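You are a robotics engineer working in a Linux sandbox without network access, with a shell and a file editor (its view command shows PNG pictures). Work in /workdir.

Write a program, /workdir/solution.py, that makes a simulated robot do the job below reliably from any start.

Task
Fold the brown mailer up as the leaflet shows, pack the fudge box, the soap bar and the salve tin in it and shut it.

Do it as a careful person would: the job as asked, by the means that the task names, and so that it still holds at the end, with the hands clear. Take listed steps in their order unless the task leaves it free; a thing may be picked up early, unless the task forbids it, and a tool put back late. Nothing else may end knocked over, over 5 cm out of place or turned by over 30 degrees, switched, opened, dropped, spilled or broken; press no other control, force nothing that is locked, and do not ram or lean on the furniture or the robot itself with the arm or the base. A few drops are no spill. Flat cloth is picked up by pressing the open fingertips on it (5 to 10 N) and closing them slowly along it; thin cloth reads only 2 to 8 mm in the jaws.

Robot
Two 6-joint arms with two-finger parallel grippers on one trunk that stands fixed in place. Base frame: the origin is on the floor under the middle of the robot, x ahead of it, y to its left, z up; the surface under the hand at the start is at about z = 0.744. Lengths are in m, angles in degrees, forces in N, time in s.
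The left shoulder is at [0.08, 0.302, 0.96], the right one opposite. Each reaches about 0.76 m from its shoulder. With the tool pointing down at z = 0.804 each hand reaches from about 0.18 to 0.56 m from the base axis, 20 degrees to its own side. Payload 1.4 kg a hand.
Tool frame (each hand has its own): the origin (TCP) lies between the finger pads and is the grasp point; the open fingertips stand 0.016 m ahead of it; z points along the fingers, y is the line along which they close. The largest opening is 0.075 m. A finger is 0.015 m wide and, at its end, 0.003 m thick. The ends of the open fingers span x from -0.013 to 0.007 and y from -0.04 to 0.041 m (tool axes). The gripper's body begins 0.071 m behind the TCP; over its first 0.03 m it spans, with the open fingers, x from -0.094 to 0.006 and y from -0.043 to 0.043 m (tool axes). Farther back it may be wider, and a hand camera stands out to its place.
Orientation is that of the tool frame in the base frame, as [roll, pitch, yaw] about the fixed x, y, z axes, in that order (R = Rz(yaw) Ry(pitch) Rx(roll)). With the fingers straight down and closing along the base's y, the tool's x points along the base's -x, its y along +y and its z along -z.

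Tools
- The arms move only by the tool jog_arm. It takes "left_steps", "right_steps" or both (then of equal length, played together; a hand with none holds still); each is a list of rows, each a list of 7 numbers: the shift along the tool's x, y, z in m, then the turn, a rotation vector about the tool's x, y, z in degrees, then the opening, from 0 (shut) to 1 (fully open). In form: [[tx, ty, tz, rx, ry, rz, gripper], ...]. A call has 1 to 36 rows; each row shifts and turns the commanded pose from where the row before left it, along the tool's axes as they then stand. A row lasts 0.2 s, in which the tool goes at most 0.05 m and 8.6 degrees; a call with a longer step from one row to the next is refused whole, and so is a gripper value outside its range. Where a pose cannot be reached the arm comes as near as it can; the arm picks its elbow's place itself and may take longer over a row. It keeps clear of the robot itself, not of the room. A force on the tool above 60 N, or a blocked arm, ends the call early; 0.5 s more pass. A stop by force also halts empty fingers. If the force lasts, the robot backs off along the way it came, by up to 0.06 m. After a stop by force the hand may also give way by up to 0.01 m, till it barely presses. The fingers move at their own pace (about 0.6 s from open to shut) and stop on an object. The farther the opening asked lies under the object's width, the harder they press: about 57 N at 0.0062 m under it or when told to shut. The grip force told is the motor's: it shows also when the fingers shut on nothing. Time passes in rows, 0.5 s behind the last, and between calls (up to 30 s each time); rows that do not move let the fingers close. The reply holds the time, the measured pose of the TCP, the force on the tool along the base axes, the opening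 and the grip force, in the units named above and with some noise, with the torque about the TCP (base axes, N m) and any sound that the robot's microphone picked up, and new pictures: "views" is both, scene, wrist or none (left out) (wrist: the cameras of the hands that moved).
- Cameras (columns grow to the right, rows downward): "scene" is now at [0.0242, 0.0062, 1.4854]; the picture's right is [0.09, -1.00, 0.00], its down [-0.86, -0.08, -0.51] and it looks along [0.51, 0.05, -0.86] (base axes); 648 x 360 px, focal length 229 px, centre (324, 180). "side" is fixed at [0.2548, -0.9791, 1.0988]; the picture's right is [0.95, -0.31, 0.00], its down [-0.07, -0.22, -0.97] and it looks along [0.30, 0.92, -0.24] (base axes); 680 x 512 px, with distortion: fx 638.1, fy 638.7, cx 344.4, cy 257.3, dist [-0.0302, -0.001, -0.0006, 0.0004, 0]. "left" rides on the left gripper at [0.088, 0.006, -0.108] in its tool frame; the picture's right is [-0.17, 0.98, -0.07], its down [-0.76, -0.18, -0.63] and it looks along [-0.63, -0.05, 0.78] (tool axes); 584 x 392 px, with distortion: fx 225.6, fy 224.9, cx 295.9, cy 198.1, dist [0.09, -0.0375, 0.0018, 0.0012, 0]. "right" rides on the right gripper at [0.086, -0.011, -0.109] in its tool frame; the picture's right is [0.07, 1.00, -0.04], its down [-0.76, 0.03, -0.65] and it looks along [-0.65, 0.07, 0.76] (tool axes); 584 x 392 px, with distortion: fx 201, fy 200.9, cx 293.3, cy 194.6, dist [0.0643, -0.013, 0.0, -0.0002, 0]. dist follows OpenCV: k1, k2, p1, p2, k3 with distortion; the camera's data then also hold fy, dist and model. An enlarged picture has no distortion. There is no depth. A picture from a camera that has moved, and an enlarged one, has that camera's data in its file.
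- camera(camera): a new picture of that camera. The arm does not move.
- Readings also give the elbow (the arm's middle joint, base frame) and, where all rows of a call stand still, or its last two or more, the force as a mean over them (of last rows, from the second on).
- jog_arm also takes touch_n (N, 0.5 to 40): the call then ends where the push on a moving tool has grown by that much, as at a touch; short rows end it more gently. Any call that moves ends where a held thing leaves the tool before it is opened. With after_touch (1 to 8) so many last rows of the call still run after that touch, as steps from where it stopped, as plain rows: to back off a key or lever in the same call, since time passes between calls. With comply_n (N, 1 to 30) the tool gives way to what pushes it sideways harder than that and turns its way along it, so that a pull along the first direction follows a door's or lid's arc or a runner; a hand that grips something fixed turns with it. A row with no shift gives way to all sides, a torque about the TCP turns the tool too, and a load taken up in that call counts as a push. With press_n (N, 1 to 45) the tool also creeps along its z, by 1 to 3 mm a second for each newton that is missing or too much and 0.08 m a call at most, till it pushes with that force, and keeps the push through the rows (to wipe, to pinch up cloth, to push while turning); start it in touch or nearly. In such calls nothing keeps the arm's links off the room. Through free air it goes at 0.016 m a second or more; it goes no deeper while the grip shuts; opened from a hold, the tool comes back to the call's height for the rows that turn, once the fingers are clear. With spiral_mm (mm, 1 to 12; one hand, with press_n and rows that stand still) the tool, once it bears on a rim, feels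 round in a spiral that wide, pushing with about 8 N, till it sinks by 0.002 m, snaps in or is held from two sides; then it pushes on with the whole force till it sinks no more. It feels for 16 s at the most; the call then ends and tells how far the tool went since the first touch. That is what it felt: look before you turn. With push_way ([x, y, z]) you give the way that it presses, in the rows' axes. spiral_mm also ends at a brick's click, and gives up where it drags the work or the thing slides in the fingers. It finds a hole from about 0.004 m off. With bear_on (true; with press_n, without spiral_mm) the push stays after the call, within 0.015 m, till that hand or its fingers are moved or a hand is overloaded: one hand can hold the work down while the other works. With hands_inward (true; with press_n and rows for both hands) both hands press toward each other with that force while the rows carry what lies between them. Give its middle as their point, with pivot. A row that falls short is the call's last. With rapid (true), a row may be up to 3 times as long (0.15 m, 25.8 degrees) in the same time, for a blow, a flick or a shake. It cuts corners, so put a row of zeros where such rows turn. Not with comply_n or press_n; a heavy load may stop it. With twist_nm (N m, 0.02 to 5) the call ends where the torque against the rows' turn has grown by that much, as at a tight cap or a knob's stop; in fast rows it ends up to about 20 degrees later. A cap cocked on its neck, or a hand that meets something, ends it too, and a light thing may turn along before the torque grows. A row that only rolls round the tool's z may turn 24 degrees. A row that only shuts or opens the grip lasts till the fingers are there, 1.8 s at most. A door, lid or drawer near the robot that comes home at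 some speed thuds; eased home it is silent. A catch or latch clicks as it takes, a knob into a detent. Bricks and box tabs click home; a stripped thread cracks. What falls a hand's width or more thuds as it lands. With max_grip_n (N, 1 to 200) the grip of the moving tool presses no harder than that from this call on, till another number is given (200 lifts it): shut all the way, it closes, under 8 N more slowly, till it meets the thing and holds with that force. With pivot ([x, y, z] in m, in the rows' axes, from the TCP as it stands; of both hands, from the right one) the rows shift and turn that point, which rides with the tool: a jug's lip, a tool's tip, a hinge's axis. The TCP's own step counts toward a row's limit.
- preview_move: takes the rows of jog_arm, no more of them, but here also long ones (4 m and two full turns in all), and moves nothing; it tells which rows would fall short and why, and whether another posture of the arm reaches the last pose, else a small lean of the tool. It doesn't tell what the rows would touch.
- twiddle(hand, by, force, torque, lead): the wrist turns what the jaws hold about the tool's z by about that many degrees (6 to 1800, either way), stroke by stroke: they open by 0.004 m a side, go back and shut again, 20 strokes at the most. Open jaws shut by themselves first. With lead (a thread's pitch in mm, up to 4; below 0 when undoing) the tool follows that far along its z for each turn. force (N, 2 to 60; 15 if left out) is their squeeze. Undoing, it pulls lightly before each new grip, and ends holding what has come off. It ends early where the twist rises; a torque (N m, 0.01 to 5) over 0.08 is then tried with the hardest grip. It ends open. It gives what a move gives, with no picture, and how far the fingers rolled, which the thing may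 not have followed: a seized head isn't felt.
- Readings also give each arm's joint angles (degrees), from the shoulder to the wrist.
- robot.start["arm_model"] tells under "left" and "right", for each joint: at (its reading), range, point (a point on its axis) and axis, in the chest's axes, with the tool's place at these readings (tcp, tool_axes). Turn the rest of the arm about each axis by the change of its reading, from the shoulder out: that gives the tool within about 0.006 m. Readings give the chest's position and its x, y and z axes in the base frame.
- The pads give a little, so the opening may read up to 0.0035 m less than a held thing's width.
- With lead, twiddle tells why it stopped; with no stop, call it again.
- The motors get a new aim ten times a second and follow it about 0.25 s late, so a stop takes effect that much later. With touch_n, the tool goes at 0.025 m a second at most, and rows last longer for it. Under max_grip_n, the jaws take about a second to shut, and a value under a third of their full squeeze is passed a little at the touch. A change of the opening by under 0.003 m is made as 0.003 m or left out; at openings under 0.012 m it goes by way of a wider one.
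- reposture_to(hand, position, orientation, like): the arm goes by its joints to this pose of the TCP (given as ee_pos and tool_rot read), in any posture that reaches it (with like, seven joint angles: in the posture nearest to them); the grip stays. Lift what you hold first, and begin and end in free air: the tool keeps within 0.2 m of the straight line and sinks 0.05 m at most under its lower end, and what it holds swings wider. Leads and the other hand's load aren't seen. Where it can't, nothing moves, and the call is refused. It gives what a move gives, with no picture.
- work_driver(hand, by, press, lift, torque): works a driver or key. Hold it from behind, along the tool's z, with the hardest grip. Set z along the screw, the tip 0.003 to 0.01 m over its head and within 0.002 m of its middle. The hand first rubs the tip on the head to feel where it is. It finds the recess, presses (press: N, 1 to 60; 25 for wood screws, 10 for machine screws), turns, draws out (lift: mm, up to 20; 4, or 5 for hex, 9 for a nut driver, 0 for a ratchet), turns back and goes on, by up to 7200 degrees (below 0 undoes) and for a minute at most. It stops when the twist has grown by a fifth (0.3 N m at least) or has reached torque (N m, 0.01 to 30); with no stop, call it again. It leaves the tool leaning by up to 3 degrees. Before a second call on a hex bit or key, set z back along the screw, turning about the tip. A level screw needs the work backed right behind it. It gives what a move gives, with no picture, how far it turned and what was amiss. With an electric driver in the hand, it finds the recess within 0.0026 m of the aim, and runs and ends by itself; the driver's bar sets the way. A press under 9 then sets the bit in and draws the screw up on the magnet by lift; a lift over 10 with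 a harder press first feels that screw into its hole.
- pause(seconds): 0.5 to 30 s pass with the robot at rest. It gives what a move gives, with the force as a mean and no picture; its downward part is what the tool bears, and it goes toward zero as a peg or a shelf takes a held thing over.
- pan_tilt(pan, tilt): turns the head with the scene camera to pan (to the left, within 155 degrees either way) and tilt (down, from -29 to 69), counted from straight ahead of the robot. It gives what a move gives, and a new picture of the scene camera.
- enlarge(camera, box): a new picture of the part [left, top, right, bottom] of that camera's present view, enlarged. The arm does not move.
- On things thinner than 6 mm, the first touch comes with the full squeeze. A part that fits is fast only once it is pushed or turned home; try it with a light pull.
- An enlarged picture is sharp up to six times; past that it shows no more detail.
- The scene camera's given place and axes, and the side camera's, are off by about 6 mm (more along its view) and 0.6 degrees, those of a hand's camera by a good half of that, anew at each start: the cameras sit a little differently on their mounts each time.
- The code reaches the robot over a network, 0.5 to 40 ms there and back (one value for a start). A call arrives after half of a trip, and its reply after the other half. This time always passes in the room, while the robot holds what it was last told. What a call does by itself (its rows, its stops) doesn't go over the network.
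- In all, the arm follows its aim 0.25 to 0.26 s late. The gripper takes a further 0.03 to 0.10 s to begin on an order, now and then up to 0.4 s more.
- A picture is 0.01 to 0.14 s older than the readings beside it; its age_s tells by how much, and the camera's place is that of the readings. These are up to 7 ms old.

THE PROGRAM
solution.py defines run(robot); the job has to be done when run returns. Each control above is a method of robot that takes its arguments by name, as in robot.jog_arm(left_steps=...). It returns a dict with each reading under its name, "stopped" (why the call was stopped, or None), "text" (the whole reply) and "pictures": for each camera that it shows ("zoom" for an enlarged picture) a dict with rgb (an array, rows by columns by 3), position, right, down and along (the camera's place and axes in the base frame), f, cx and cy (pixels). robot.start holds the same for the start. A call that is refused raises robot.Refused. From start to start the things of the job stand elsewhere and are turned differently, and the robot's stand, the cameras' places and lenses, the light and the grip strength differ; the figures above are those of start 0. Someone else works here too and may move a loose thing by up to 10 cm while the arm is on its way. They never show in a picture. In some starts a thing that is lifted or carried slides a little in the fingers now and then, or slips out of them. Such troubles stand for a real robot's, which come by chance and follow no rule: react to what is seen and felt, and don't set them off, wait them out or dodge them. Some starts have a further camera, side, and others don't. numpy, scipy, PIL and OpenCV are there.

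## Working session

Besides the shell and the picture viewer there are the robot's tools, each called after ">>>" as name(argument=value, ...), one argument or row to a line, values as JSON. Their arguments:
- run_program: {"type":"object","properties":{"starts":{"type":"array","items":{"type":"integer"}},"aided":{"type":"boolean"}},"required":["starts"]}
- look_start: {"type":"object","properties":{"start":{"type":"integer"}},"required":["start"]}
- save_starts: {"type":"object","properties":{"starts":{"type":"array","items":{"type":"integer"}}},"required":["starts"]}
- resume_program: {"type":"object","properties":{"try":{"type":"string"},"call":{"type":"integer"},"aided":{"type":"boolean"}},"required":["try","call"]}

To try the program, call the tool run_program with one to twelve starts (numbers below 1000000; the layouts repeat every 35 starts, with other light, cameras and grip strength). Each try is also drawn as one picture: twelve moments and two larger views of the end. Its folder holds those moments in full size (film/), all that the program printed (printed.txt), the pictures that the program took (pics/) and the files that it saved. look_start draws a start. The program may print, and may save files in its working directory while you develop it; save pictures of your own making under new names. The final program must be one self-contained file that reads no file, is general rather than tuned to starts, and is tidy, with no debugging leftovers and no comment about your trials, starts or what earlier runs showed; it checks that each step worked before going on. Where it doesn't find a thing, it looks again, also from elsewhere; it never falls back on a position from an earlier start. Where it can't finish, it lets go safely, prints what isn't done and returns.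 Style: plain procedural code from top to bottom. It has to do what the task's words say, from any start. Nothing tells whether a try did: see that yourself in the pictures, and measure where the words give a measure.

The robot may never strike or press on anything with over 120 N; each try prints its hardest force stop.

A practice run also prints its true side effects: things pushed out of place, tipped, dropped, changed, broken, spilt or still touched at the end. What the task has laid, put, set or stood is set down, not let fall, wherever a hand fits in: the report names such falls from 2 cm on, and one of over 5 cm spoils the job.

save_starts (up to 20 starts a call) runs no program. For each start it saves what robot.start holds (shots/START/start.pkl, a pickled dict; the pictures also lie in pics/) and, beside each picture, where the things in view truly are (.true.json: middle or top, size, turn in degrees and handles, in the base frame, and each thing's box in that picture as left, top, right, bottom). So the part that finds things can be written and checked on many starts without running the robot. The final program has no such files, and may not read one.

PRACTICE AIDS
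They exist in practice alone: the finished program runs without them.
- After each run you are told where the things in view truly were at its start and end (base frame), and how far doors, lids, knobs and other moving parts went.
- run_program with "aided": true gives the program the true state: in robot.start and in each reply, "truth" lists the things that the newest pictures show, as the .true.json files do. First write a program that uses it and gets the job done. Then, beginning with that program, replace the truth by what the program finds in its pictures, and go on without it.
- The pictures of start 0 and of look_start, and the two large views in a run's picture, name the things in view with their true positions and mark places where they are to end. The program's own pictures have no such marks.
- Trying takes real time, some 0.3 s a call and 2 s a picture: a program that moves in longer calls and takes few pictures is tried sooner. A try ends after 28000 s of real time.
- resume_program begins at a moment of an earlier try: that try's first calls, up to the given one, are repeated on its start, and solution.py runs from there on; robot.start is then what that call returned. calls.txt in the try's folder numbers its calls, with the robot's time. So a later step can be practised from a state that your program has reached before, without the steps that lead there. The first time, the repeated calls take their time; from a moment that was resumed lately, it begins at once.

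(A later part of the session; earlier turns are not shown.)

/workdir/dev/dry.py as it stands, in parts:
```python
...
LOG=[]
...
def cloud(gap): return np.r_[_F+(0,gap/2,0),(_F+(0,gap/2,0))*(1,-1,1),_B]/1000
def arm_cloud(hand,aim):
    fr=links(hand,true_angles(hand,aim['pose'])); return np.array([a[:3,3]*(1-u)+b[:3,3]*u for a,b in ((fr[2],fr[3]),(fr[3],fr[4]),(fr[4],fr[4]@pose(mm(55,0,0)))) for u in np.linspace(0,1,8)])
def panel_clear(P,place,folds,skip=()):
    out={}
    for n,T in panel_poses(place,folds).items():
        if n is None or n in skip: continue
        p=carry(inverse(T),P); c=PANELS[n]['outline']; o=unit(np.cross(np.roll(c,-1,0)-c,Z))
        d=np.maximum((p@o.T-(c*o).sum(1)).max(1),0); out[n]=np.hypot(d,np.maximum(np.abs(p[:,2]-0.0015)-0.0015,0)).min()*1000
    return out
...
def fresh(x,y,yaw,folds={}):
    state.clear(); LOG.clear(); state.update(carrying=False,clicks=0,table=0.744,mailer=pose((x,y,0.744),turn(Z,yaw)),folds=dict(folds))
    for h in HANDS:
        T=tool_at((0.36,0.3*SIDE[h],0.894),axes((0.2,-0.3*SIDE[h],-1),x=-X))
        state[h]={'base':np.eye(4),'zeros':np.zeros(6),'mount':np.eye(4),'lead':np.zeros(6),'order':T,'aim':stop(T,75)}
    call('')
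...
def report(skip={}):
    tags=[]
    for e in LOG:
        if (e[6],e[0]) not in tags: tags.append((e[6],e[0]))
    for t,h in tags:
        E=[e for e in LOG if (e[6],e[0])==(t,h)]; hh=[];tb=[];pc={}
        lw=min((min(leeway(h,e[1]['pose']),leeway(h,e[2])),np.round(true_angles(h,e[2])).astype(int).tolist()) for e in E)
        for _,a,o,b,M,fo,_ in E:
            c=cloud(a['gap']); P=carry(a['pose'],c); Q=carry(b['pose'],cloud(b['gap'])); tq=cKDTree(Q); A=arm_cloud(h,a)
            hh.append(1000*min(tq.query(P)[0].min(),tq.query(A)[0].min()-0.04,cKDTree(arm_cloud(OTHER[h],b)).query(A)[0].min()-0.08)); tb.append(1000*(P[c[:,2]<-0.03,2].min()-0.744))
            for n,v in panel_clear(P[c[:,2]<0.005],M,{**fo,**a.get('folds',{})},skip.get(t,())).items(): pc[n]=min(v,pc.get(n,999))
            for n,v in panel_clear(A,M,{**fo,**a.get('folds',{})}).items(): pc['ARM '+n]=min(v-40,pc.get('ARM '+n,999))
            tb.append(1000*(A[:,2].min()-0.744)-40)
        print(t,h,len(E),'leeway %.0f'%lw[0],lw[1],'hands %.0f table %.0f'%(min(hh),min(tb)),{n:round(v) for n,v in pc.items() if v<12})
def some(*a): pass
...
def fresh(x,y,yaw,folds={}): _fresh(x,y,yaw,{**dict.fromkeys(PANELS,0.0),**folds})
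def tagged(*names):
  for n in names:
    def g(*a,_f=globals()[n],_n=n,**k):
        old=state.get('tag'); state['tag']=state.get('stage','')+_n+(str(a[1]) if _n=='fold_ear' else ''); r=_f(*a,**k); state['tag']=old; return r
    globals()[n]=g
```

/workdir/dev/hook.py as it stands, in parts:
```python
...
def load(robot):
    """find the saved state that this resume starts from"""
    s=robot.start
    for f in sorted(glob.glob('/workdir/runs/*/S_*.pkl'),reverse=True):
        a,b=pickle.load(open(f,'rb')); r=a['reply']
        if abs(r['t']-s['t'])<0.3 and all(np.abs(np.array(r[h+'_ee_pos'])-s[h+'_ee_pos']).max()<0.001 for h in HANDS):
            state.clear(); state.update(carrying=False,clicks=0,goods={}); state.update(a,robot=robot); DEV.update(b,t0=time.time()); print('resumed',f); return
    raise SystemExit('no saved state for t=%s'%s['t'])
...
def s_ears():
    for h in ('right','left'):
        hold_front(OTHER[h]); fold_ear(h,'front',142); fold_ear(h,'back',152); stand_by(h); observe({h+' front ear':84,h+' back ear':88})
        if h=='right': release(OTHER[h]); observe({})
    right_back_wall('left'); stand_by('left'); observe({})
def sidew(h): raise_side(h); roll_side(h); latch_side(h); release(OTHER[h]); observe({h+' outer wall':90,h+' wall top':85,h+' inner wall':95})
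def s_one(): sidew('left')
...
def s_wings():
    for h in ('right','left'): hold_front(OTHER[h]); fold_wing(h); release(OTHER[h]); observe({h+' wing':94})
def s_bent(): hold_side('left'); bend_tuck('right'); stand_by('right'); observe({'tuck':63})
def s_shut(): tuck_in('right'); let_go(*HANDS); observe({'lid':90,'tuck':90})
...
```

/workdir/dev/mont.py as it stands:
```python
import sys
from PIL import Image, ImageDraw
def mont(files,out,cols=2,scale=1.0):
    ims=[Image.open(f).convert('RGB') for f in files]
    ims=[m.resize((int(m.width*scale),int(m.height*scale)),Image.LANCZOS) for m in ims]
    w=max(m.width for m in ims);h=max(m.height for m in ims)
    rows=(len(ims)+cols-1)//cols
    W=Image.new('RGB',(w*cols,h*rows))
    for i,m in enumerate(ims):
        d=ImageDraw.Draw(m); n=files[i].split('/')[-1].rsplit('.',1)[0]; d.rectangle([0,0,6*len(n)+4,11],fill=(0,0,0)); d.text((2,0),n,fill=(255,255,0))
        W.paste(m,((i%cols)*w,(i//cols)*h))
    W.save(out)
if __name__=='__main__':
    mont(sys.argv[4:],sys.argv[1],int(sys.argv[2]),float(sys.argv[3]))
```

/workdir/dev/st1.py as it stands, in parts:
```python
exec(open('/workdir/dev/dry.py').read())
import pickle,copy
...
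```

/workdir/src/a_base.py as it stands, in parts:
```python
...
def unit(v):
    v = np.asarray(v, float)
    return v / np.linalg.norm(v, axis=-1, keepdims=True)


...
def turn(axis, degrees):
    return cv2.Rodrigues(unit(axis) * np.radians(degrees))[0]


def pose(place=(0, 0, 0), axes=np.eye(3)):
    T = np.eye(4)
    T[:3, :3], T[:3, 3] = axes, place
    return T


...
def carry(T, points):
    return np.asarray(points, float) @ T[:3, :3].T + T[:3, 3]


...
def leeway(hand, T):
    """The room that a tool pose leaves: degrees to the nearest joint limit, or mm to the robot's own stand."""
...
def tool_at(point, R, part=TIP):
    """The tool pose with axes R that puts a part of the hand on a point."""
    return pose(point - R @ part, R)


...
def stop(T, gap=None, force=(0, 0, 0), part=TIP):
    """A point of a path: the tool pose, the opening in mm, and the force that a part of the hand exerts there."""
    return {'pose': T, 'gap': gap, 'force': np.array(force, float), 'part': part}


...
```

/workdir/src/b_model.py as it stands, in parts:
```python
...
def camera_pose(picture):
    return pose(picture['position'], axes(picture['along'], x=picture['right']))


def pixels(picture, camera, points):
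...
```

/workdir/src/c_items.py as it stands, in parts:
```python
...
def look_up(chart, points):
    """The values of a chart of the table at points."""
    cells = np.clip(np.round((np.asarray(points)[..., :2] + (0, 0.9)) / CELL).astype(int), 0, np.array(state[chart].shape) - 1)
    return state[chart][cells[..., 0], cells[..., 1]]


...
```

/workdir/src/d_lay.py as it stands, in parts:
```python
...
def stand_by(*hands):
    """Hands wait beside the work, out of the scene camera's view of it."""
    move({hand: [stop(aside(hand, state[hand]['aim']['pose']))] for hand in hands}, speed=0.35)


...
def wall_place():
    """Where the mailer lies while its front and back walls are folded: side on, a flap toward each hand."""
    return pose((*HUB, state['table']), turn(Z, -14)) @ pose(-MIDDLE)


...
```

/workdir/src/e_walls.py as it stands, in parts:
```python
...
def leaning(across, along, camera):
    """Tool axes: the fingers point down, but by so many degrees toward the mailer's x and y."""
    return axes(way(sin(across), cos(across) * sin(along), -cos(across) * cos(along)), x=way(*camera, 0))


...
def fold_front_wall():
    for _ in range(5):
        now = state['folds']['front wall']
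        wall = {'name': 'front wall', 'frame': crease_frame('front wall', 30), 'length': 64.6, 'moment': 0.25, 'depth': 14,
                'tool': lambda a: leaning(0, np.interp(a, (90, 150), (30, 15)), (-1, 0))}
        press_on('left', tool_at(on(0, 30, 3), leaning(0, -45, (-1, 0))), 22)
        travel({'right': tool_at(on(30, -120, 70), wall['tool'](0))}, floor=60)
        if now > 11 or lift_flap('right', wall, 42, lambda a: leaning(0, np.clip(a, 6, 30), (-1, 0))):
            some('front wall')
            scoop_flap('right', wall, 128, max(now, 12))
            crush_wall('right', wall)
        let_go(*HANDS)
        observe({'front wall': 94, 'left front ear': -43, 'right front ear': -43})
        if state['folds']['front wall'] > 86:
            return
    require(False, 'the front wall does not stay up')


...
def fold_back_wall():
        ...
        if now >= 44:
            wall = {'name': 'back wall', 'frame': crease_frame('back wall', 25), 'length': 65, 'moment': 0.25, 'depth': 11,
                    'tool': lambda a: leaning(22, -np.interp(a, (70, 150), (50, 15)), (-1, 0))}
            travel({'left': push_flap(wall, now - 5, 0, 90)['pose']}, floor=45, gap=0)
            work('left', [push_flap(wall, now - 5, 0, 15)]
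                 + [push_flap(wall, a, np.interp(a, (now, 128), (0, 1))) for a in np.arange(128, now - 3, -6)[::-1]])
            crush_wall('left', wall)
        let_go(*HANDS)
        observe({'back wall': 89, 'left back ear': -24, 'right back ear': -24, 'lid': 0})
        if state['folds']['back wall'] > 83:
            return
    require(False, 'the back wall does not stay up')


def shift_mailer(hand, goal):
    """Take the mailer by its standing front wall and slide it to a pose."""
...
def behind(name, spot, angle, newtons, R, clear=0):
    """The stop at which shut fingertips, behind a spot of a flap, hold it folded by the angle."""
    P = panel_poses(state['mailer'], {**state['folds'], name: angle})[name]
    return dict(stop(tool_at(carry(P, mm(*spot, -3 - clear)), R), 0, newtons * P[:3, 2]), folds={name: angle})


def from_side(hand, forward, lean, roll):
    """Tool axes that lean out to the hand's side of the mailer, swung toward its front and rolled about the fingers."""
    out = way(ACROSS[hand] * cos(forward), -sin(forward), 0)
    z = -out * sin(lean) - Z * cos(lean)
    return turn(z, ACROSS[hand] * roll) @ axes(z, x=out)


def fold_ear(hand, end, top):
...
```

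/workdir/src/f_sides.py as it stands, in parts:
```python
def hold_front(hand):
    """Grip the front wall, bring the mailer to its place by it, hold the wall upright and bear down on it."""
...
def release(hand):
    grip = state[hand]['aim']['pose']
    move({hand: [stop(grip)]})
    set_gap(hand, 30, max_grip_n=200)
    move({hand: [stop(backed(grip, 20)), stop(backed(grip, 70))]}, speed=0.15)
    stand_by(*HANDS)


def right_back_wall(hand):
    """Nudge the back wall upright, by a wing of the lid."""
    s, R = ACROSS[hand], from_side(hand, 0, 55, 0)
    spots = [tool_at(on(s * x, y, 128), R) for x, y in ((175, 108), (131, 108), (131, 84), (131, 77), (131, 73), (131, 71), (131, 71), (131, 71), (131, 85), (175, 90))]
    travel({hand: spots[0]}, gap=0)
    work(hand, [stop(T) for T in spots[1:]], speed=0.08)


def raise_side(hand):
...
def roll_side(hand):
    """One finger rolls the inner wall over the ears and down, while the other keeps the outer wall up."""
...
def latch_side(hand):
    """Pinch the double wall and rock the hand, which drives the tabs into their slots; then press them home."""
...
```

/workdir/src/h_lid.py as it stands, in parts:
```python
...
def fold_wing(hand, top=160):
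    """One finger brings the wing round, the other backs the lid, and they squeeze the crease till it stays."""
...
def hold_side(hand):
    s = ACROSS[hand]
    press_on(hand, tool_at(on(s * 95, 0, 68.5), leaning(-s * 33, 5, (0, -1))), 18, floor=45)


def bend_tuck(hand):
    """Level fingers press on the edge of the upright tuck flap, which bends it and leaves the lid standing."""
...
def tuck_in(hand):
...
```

```bash
cd /workdir && for s in 28 27 5 22; do echo "== $s"; sed -n '/SAVED laid/,/SAVED ears/p' runs/101_start$s/log.txt | sed 's/ cheat: moved//; s/ [lr]wt=-\?0//g' | cut -c1-170; grep FAILED runs/101_start$s/log.txt | cut -c1-60; done
```

```text
== 28
SAVED laid at call 154 t=215 real=224
     fw=14
     rbe=0 bw=0 l=-0 t=0 lbe=0 rfe=-78 fw=161 lfe=-78
fold_front_wall 176 t=257 [ 0.1 -2.1] 0.1 fw=94 lfe=-43 rfe=-43
SAVED front at call 178 t=258 real=285
fold_back_wall 189 t=278 [-0.   2.1] 0.1 fw=94 t=20 lfe=-43 rfe=-43
fold_back_wall 200 t=298 [-0.7 -4.4] 1.3 fw=94 bw=58 l=1 t=20 lfe=-43 rfe=-43
     rbe=-59 bw=157 l=-9 t=20 lbe=-59 rfe=-43 fw=82 lfe=-43
fold_back_wall 211 t=319 [ 0.6 -0.3] 0.1 fw=82 bw=91 t=20 lfe=-43 lbe=-29 rfe=-43 rbe=-29
SAVED back at call 213 t=320 real=360
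shift_mailer 222 t=334 [ 2.1 -6.4] 0.4 fw=82 bw=89 t=20 lfe=-43 lbe=-29 rfe=-42 rbe=-29
SAVED B at call 224 t=335 real=377
hold_front 230 t=343 [ 0.7 -2.1] 0.4 fw=91 bw=87 t=20 lfe=-43 lbe=-29 rfe=-42 rbe=-29
     bw=86 rfe=149 fw=91
     rbe=145 bw=80 fw=91
s_ears 246 t=379 [-2.   0.9] 0.1 fw=91 bw=80 t=20 lfe=-43 lbe=-29 rfe=86 rbe=84
s_ears 253 t=384 [-0.5  0.3] 0.1 fw=91 bw=80 t=20 lfe=-43 lbe=-29 rfe=86 rbe=84
hold_front 260 t=392 [ 0.5 -2.1] 0.1 fw=91 bw=80 t=20 lfe=-43 lbe=-29 rfe=85 rbe=84
     bw=80 fw=91 lfe=154
     bw=80 lbe=-30 fw=91
s_ears 276 t=426 [2.  0.7] -0.3 fw=91 bw=80 t=20 lfe=73 lbe=-30 rfe=85 rbe=84
s_ears 282 t=433 [ 0.  -0.5] 0.1 fw=91 bw=89 t=20 lfe=73 lbe=-30 rfe=85 rbe=84
SAVED ears at call 284 t=434 real=570
FAILED one RuntimeError('the tabs of the left wall did not c
== 27
SAVED laid at call 110 t=175 real=171
     fw=17
     rbe=0 bw=0 rfe=-79 lbe=0 l=-0 lfe=-79 t=0 fw=161
fold_front_wall 132 t=217 [-0.5 -4. ] 0.0 fw=94 lfe=-44 rfe=-44
SAVED front at call 134 t=218 real=233
fold_back_wall 145 t=238 [0.2 3.2] 0.0 fw=94 t=16 lfe=-44 rfe=-44
fold_back_wall 156 t=258 [-0.9 -9.7] 3.4 fw=94 bw=58 l=1 t=16 lfe=-44 rfe=-44
     rbe=-25 bw=148 rfe=-44 lbe=-25 l=1 lfe=-44 t=16 fw=94
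fold_back_wall 167 t=279 [ 0.2 -1.6] 0.3 fw=94 bw=86 t=16 lfe=-44 lbe=-10 rfe=-44 rbe=-10
SAVED back at call 169 t=281 real=311
shift_mailer 178 t=294 [-0.4  2.5] 0.7 fw=92 bw=83 t=16 lfe=-44 lbe=-10 rfe=-44 rbe=-10 row=1
SAVED B at call 180 t=295 real=328
hold_front 186 t=304 [-4.4  4.5] 2.2 fw=91 bw=83 t=16 lfe=-44 lbe=-10 rfe=-44 rbe=-10 row=1
     bw=83 rfe=149 fw=91
     rbe=154 bw=73 fw=91
s_ears 202 t=340 [-0.  -1.6] -1.0 fw=91 bw=73 t=16 lfe=-44 lbe=-10 rfe=86 rbe=89
s_ears 209 t=345 [ 1.3 -1.8] -0.3 fw=91 bw=73 t=16 lfe=-44 lbe=-10 rfe=86 rbe=89
hold_front 216 t=353 [-0.2 -3.5] 0.1 fw=91 bw=73 t=16 lfe=-44 lbe=-10 rfe=86 rbe=89
     bw=73 lfe=158 fw=92
     bw=72 lbe=147 fw=92
s_ears 232 t=387 [ 1.  -0.3] 0.4 fw=92 bw=72 t=16 lfe=83 lbe=85 rfe=85 rbe=89
s_ears 238 t=395 [1.1 0.9] -0.8 fw=92 bw=86 t=16 lfe=83 lbe=85 lw=1 rfe=85 rbe=89
SAVED ears at call 240 t=396 real=528
FAILED one RuntimeError('the tabs of the left wall did not c
== 5
SAVED laid at call 174 t=246 real=257
     fw=16
     rfe=-78 bw=0 rbe=0 l=-0 fw=161 lbe=0 t=0 lfe=-78
fold_front_wall 196 t=289 [-0.3 -0.4] -0.1 fw=94 lfe=-43 rfe=-43
SAVED front at call 198 t=290 real=319
fold_back_wall 209 t=310 [0.  0.4] 0.0 fw=94 t=22 lfe=-43 rfe=-43
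fold_back_wall 220 t=331 [-0.2 -0.6] -0.0 fw=94 bw=59 l=1 t=22 lfe=-43 rfe=-43
     rfe=-43 bw=160 rbe=-70 l=-22 fw=95 lbe=-70 t=22 lfe=-43
fold_back_wall 231 t=352 [ 0.7 -0.1] 0.0 fw=93 bw=93 l=-7 t=22 lfe=-43 lbe=-37 rfe=-43 rbe=-37
SAVED back at call 233 t=353 real=394
shift_mailer 242 t=366 [ 4.1 -1.3] -0.0 fw=93 bw=85 l=-8 t=22 lfe=-42 lbe=-36 rfe=-43 rbe=-36
SAVED B at call 244 t=367 real=414
hold_front 250 t=377 [ 0.3 -1.1] 0.6 fw=91 bw=84 l=-8 t=22 lfe=-42 lbe=-36 rfe=-43 rbe=-36
     rfe=150 bw=84 fw=92
259 NOTE ['the right forearm leant on something, up to 20 N', 'stops so far: 1', 'stopped in row 2 (right hand): the arm was blocked; the commanded pose is now the measur
FAILED ears RuntimeError('an arm was stopped on its way') ['s_ears:112', 'fold_ear:253', 'work:52', 'move:52', 'move:267', 'require:95']
FAILED ears RuntimeError('an arm was stopped on its way') ['
== 22
SAVED laid at call 124 t=174 real=180
     fw=24
     rbe=0 l=0 bw=-0 t=0 lbe=0 rfe=-74 fw=160 lfe=-74
fold_front_wall 154 t=234 [1.2 3.9] 6.4 fw=93 lfe=-40 rfe=-40
SAVED front at call 156 t=235 real=273
fold_back_wall 167 t=255 [-0.7  4.8] 1.2 fw=92 t=21 lfe=-40 rfe=-40
fold_back_wall 178 t=276 [ 8.7 21.3] 4.3 fw=92 t=13 lfe=-40 rfe=-40
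fold_back_wall 183 t=279 [ 0.5 -0. ] 0.2 fw=92 t=13 lfe=-40 rfe=-40
shift_mailer 193 t=291 [-2.3  2.8] 0.3 fw=92 t=13 lfe=-40 rfe=-40
fold_back_wall 204 t=312 [ -1.4 -11.8] 4.5 fw=92 bw=58 l=1 t=19 lfe=-40 rfe=-40
     rbe=0 l=2 bw=100 t=19 lbe=0 rfe=-40 fw=92 lfe=-40
fold_back_wall 215 t=333 [ -1.5 -32.5] 8.6 fw=92 bw=58 l=1 t=19 lfe=-40 rfe=-40
shift_mailer 225 t=345 [-1.2  2. ] 0.4 fw=92 bw=56 t=19 lfe=-40 rfe=-40
     rbe=0 l=2 bw=102 t=19 lbe=0 rfe=-40 fw=92 lfe=-40
fold_back_wall 238 t=371 [ -0.9 -33.7] 10.7 fw=92 bw=58 l=1 t=19 lfe=-40 rfe=-40
shift_mailer 248 t=383 [-1.   0.9] 0.5 fw=91 bw=56 t=19 lfe=-40 rfe=-40
     rbe=0 l=2 bw=102 t=19 lbe=0 rfe=-40 fw=91 lfe=-40
fold_back_wall 261 t=409 [ -0.5 -34.7] 11.4 fw=91 bw=58 l=1 t=18 lfe=-40 rfe=-40
shift_mailer 271 t=421 [-0.9  1.8] 0.3 fw=91 bw=56 t=18 lfe=-40 rfe=-40
     rbe=0 l=2 bw=102 t=18 lbe=0 rfe=-40 fw=91 lfe=-40
fold_back_wall 284 t=448 [ -1.4 -34.1] 10.7 fw=91 bw=58 l=1 t=18 lfe=-40 rfe=-40
shift_mailer 294 t=459 [-1.  1.] 0.5 fw=91 bw=56 t=18 lfe=-40 rfe=-40
     rbe=0 l=2 bw=102 t=18 lbe=0 rfe=-40 fw=91 lfe=-40
fold_back_wall 307 t=486 [ -0.9 -34.3] 10.9 fw=91 bw=58 l=1 t=18 lfe=-40 rfe=-40
FAILED back RuntimeError('the back wall does not stay up') ['s_back:108', 'fold_back_wall:212', 'require:95']
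FAILED back RuntimeError('the back wall does not stay up') [
```

```bash
cd /workdir && ls runs/101_start5/film; grep -A1 "259 NOTE" runs/101_start5/log.txt | head -1 | cut -c1-600; sed -n '/SAVED ears/,$p' runs/101_start27/log.txt | head -4 | cut -c1-150; python3 dev/mont.py pics/m.png 2 1.0 $(ls runs/101_start5/film/*.png | tail -2)
```

```text
00_0s.png
01_34s.png
02_71s.png
03_90s.png
04_122s.png
05_162s.png
06_217s.png
07_260s.png
08_289s.png
09_327s.png
10_366s.png
11_402s.png
259 NOTE ['the right forearm leant on something, up to 20 N', 'stops so far: 1', 'stopped in row 2 (right hand): the arm was blocked; the commanded pose is now the measured one'] stopped in row 2 (right hand): the arm was blocked; the commanded pose is now the measured one
SAVED ears at call 240 t=396 real=528
     lwt=2 low=0 liw=25 lbe=85 lw=1 lfe=83
     bw=86 lwt=2 low=0 liw=25 lbe=85 lw=1 lfe=83
     rwt=0 bw=86 lwt=0 low=0 liw=24 lbe=85 lw=1 l=1 lfe=74 fw=92
```

View /workdir/runs/101_start5/film.png

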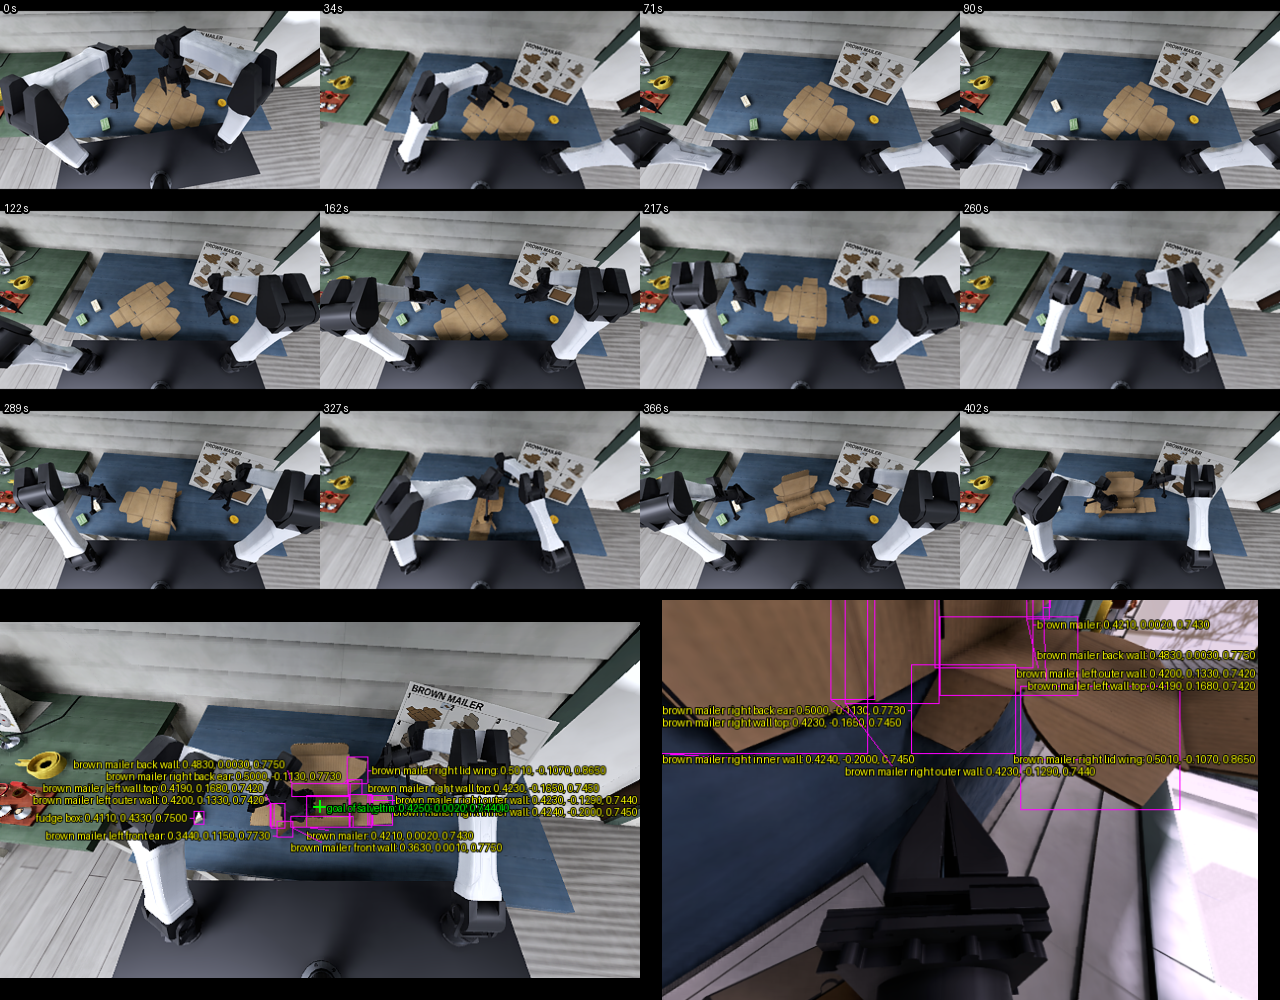

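```bash
cd /workdir && tail -4 runs/101_start5/calls.txt | cut -c1-300; cat > dev/d12.py <<'E'
exec(open('/workdir/dev/dry.py').read())
import pickle,sys
CH={s:pickle.load(open(f'/workdir/runs/101_start{s}/S_cal.pkl','rb'))[0] for s in (5,27,28)}
def require(*a): pass
def pushed_to(h,f): return 45,100
tagged('fold_ear','hold_front','raise_side','roll_side','latch_side','fold_wing','release','right_back_wall','bend_tuck','tuck_in','hold_side','fold_front_wall','fold_back_wall','shift_mailer')
def leaf(s,P,r):
    state['room']=CH[s]['room']; P=P.copy(); P=P[P[:,2]<0.744+0.30]
    if not len(P): return 1
    P[:,0]-=0.25*(P[:,2]-0.744); out=look_up('room',P); state['neg']=CELL*cv2.distanceTransform((state['room']==0).astype(np.uint8),cv2.DIST_L2,5) if state.get('negs')!=s else state['neg']; state['negs']=s
    return (out-look_up('neg',P)).min()-r
def rep():
    tags=[]
    for e in LOG:
        if e[6] not in tags: tags.append(e[6])
    for t in tags:
        E=[e for e in LOG if e[6]==t]; R=[e for e in E if e[0]=='right']
        lw=min(min(leeway(e[0],e[1]['pose']),leeway(e[0],e[2])) for e in E)
        c=[round(1000*min(min(leaf(s,carry(e[1]['pose'],cloud(e[1]['gap'])[::5]),0),leaf(s,arm_cloud('right',e[1]),0.04)) for e in R[::2])) for s in CH] if R else [99]
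        if lw<14 or min(c)<35: print('  ',t,'leeway %.0f'%lw,c)
for x,y,yaw in eval(sys.argv[1]):
    print(x,y,yaw)
    fresh(x,y,yaw,{'front wall':91,'back wall':84,'tuck':20,**{h+' front ear':-43 for h in HANDS},**{h+' back ear':-25 for h in HANDS}}); M=state['mailer']; box_place=lambda:M
    for h in HANDS[::-1]:
        state['stage']=h[0]+' '; hold_front(OTHER[h]); fold_ear(h,'front',142); fold_ear(h,'back',152); stand_by(h); right_back_wall(h); raise_side(h); roll_side(h); latch_side(h); fold_wing(h); release(OTHER[h])
    hold_side('left'); bend_tuck('right'); stand_by('right'); state['folds']['tuck']=63; tuck_in('right')
    rep()
fresh(0,0,0); state['mailer']=wall_place(); fold_front_wall(); fold_back_wall(); shift_mailer('right',pose((0.41,0,0.744),turn(Z,-70))); rep()
E
python3 dev/d12.py "[(0.41,0,-90),(0.41,0.04,-90),(0.41,0.03,-100),(0.41,0.07,-95)]"
```

```text
258 399.8 s jog_arm
259 400.8 s jog_arm
260 401.5 s reposture_to
261 402.3 s reposture_to
0.41 0 -90
   r fold_earback leeway 20 [-51, -50, 161]
   r right_back_wall leeway 19 [-2, -10, 206]
   r fold_wing leeway 15 [4, -7, 210]
0.41 0.04 -90
   r fold_earfront leeway 9 [102, 76, 320]
   r fold_earback leeway 18 [-30, -50, 171]
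   r right_back_wall leeway 27 [18, -10, 217]
   r fold_wing leeway 24 [18, -9, 220]
   l right_back_wall leeway 11 [220, 180, 422]
   l raise_side leeway 12 [220, 180, 422]
   l fold_wing leeway 7 [220, 180, 422]
   l release leeway 12 [180, 171, 406]
   l hold_side leeway 12 [99]
   l tuck_in leeway 10 [77, 80, 291]
0.41 0.03 -100
   r fold_earfront leeway -37 [113, 125, 349]
   r fold_earback leeway 9 [15, -18, 229]
   None leeway 10 [95, 110, 330]
   l fold_earfront leeway 13 [256, 210, 457]
   l fold_earback leeway 13 [256, 210, 457]
   l right_back_wall leeway -17 [256, 210, 457]
   l raise_side leeway 1 [256, 210, 457]
   l fold_wing leeway -21 [256, 210, 457]
   l release leeway -1 [205, 188, 419]
   l hold_side leeway -1 [99]
   l bend_tuck leeway 12 [132, 140, 354]
   l tuck_in leeway 10 [87, 95, 303]
0.41 0.07 -95
   r fold_earfront leeway -22 [113, 113, 349]
   r fold_earback leeway 12 [11, -27, 211]
   None leeway 11 [95, 83, 316]
   r right_back_wall leeway 33 [58, 20, 257]
   r fold_wing leeway 28 [59, 21, 260]
   l right_back_wall leeway -6 [252, 202, 445]
   l raise_side leeway 0 [252, 202, 445]
   l fold_wing leeway -10 [252, 202, 445]
   l release leeway -2 [179, 181, 400]
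   l hold_side leeway -2 [99]
   l bend_tuck leeway 13 [126, 140, 348]
   l tuck_in leeway 11 [86, 90, 300]
   fold_back_wall leeway 8 [21, -26, 215]
   shift_mailer leeway 13 [75, 80, 291]
```

```bash
cd /workdir && cat > dev/lf2.py <<'E'
exec(open('/workdir/dev/dry.py').read())
import pickle
ims=[]
for s in (5,27):
    a=pickle.load(open(f'/workdir/runs/101_start{s}/S_cal.pkl','rb'))[0]; im=cv2.resize(a['scene']['rgb'][40:240,360:620],None,fx=3,fy=3,interpolation=cv2.INTER_CUBIC); ims.append(im)
cv2.imwrite('/workdir/pics/m.png',np.hstack(ims)[...,::-1])
E
python3 dev/lf2.py
```

```text
(no output)
```

View /workdir/pics/m.png

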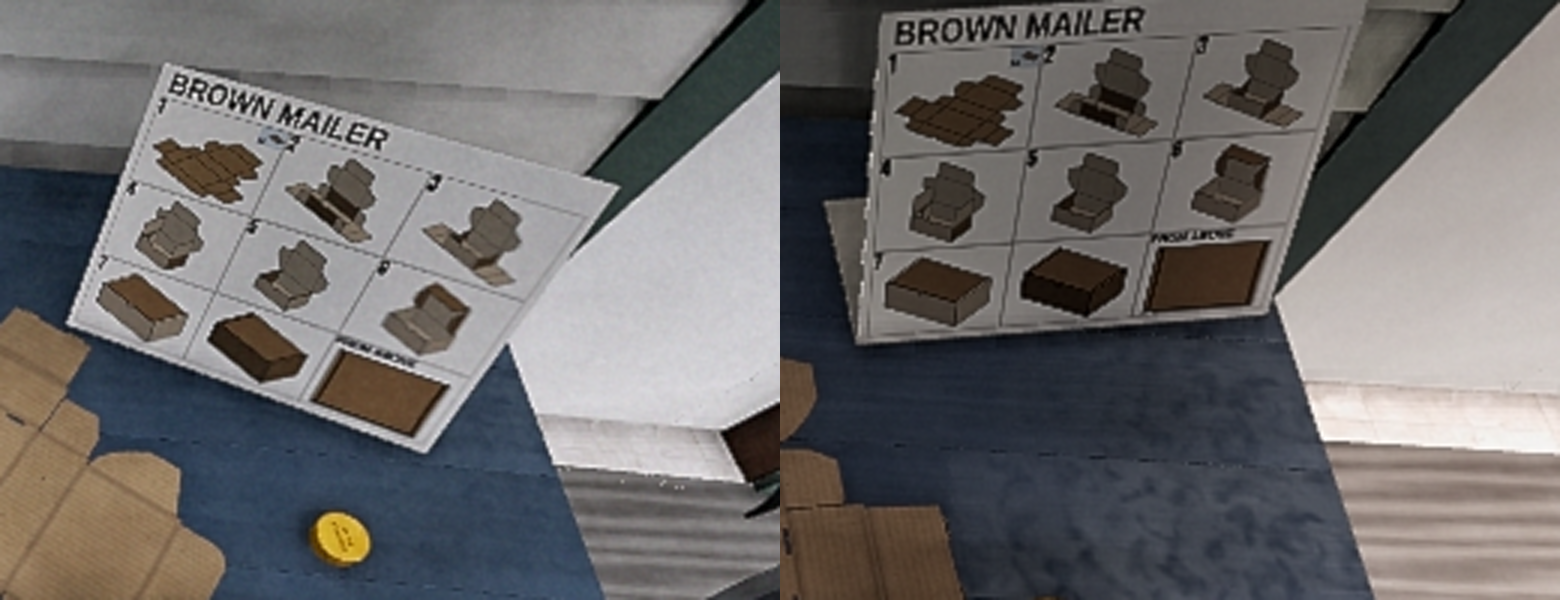

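```bash
cd /workdir && cat > dev/lf3.py <<'E'
exec(open('/workdir/dev/dry.py').read())
import pickle
for s,c in ((5,[(66,325),(427,453),(620,185),(164,62)]),(27,[(77,345),(492,314),(590,-8),(102,14)])):
    a=pickle.load(open(f'/workdir/runs/101_start{s}/S_cal.pkl','rb'))[0]; px=np.array(c)/3+(360-0.33,40-0.33); pic=a['scene']; cam=camera_pose(pic)@a['head']
    def pts(v):
        A=np.array([v[0],v[1],a['table']]);B=np.array([v[2],v[3],a['table']]); n=np.cross(Z,unit(B-A)); u=v[4]*(Z*cos(v[5])+n*sin(v[5])); return np.array([A,B,B+u,A+u])
    f=least_squares(lambda v:(pixels(pic,cam,pts(v))-px).ravel(),(0.6,-0.2,0.5,-0.6,0.3,20)); print(s,f.x,f.fun.std())
E
python3 dev/lf3.py
```

```text
5 [ 0.591 -0.215  0.412 -0.599  0.303 30.073] 0.02992374008348516
27 [ 0.534 -0.185  0.568 -0.609  0.299 31.925] 0.507207885596094
```

```bash
cd /workdir && python3 - <<'E'
s=open('dev/d12.py').read()
a=s.index("def leaf"); b=s.index("def rep")
s=s[:a]+'''LF={5:(0.591,-0.215,0.412,-0.599),27:(0.534,-0.185,0.568,-0.609)}; CH=LF
def leaf(s,P,r):
    v=LF[s]; A=np.array([v[0],v[1],0.744]);B=np.array([v[2],v[3],0.744]); e=unit(B-A); n=np.cross(Z,e); u=Z*cos(30)+n*sin(30); d=P-A
    return np.linalg.norm(d-np.clip(d@e,0,0.424)[:,None]*e-np.clip(d@u,0,0.3)[:,None]*u,axis=1).min()-r
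'''+s[b:]
open('dev/d12.py','w').write(s)
E
python3 dev/d12.py "[(0.41,0,-90),(0.40,0.02,-90),(0.41,0.03,-90),(0.405,0.02,-93)]"
```

```text
0.41 0 -90
   r fold_earback leeway 20 [-5, -6]
0.4 0.02 -90
   r fold_earfront leeway 3 [145, 109]
   r fold_earback leeway 17 [19, 0]
   l latch_side leeway 12 [228, 184]
   l fold_wing leeway 11 [228, 184]
0.41 0.03 -90
   r fold_earfront leeway 12 [143, 111]
   r fold_earback leeway 19 [15, -3]
   l right_back_wall leeway 13 [223, 175]
   l raise_side leeway 14 [223, 175]
   l fold_wing leeway 9 [223, 175]
0.405 0.02 -93
   r fold_earfront leeway -7 [154, 118]
   r fold_earback leeway 15 [24, 1]
   l right_back_wall leeway 11 [233, 189]
   l raise_side leeway 12 [233, 189]
   l fold_wing leeway 7 [233, 189]
   l release leeway 12 [221, 189]
   l hold_side leeway 12 [99]
   fold_back_wall leeway 8 [35, 2]
   shift_mailer leeway 13 [122, 117]
```

```bash
cd /workdir && cat > dev/d13.py <<'E'
import sys; sys.argv=['','[]']
src=open('/workdir/dev/d12.py').read(); exec(src[:src.index('for x,y,yaw in')])
fresh(0.41,0,-90,{'front wall':91,'back wall':82,'tuck':20,'right front ear':85})
for ang,clear in ((-25,28),(0,0),(45,0)):
  res=[]
  for fw in (8,16,24):
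    for lean in (35,45,55):
      for roll in (60,75,90):
        a=behind('right back ear',(138,76),ang,0,from_side('right',fw,lean,roll),clear); c=cloud(0); P=carry(a['pose'],c); A=arm_cloud('right',a); fo={**state['folds'],'right back ear':ang}
        pc=panel_clear(P,state['mailer'],fo); pa=panel_clear(A,state['mailer'],fo)
        res.append((fw,lean,roll,round(leeway('right',a['pose'])),[round(1000*leaf(s,Q,r)) for s in LF for Q,r in ((P,0),(A,0.04))],'ear',round(pc['right back ear']),'wing',round(min(pc['right wing'],pa['right wing']-40)),'table',round(1000*(P[c[:,2]<-0.03,2].min()-0.744))))
  print(ang)
  for r in res:
      if min(r[4])>12 and r[8]>8 and r[10]>12 and (ang<0 or r[0]==16): print('  ',*r)
E
python3 dev/d13.py
```

```text
-25
0
   16 45 75 47 [50, 75, 13, 53] ear 0 wing 15 table 35
   16 45 90 46 [47, 69, 13, 50] ear 0 wing 20 table 35
   16 55 60 37 [54, 72, 13, 58] ear 0 wing 21 table 17
45
   16 45 90 47 [77, 100, 42, 79] ear 0 wing 17 table 40
   16 55 60 38 [84, 104, 41, 88] ear 0 wing 11 table 21
   16 55 75 37 [73, 95, 37, 81] ear 0 wing 22 table 24
   16 55 90 37 [70, 87, 38, 77] ear 0 wing 32 table 25
```

```bash
cd /workdir && cat > dev/d14.py <<'E'
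import sys; sys.argv=['','[]']
src=open('/workdir/dev/d12.py').read(); exec(src[:src.index('for x,y,yaw in')])
fresh(0.41,0,-90,{'front wall':91,'tuck':20,'right front ear':-43}); state['mailer']=wall_place()
for y in (-15,-40):
  for ac in (0,6):
   for lean in (22,30):
    for cx in (0,-0.3,-0.6):
        a=stop(tool_at(on(206,y,3),leaning(ac,lean,(cx,-1))),42); c=cloud(42); P=carry(a['pose'],c); A=arm_cloud('right',a); w=[];e=[]
        for bw in range(60,156,8):
            fo={**state['folds'],'back wall':bw}; pc=panel_clear(P,state['mailer'],fo); pa=panel_clear(A,state['mailer'],fo); w.append(min(pc['right wing'],pa['right wing']-40,pc['tuck'],pa['tuck']-40)); e.append(pc['right front ear'])
        print(y,ac,lean,cx,'lw',round(leeway('right',a['pose'])),[round(1000*leaf(s,P,0)) for s in LF],'wing',round(min(w)),'ear',round(min(e)),'dz',round(42*a['pose'][2,1],1))
E
python3 dev/d14.py
```

```text
-15 0 22 0 lw 14 [44, 6] wing 15 ear 48 dz 0.0
-15 0 22 -0.3 lw -6 [75, 27] wing 15 ear 40 dz 4.8
-15 0 22 -0.6 lw -6 [76, 21] wing 18 ear 35 dz 8.5
-15 0 30 0 lw 31 [33, 0] wing 15 ear 40 dz 0.0
-15 0 30 -0.3 lw 23 [66, 19] wing 15 ear 40 dz 6.9
-15 0 30 -0.6 lw 16 [64, 14] wing 18 ear 28 dz 12.0
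-15 6 22 0 lw 34 [51, 13] wing 2 ear 40 dz -4.7
-15 6 22 -0.3 lw 27 [80, 28] wing 4 ear 34 dz 0.3
-15 6 22 -0.6 lw 22 [80, 20] wing 7 ear 27 dz 4.6
-15 6 30 0 lw 46 [38, 4] wing 0 ear 32 dz -5.1
-15 6 30 -0.3 lw 40 [69, 18] wing 6 ear 35 dz 2.1
-15 6 30 -0.6 lw 36 [70, 10] wing 7 ear 21 dz 8.0
-40 0 22 0 lw 26 [40, 12] wing 15 ear 33 dz 0.0
-40 0 22 -0.3 lw 17 [61, 7] wing 15 ear 42 dz 4.8
-40 0 22 -0.6 lw 8 [55, 1] wing 18 ear 48 dz 8.5
-40 0 30 0 lw 38 [29, 6] wing 15 ear 27 dz 0.0
-40 0 30 -0.3 lw 31 [50, 0] wing 15 ear 37 dz 6.9
-40 0 30 -0.6 lw 26 [46, 0] wing 18 ear 44 dz 12.0
-40 6 22 0 lw 42 [47, 16] wing 1 ear 26 dz -4.7
-40 6 22 -0.3 lw 36 [66, 4] wing 5 ear 35 dz 0.3
-40 6 22 -0.6 lw 32 [61, 1] wing 7 ear 42 dz 4.6
-40 6 30 0 lw 52 [34, 6] wing 1 ear 19 dz -5.1
-40 6 30 -0.3 lw 46 [56, 2] wing 7 ear 29 dz 2.1
-40 6 30 -0.6 lw 42 [52, 0] wing 9 ear 40 dz 8.0
```

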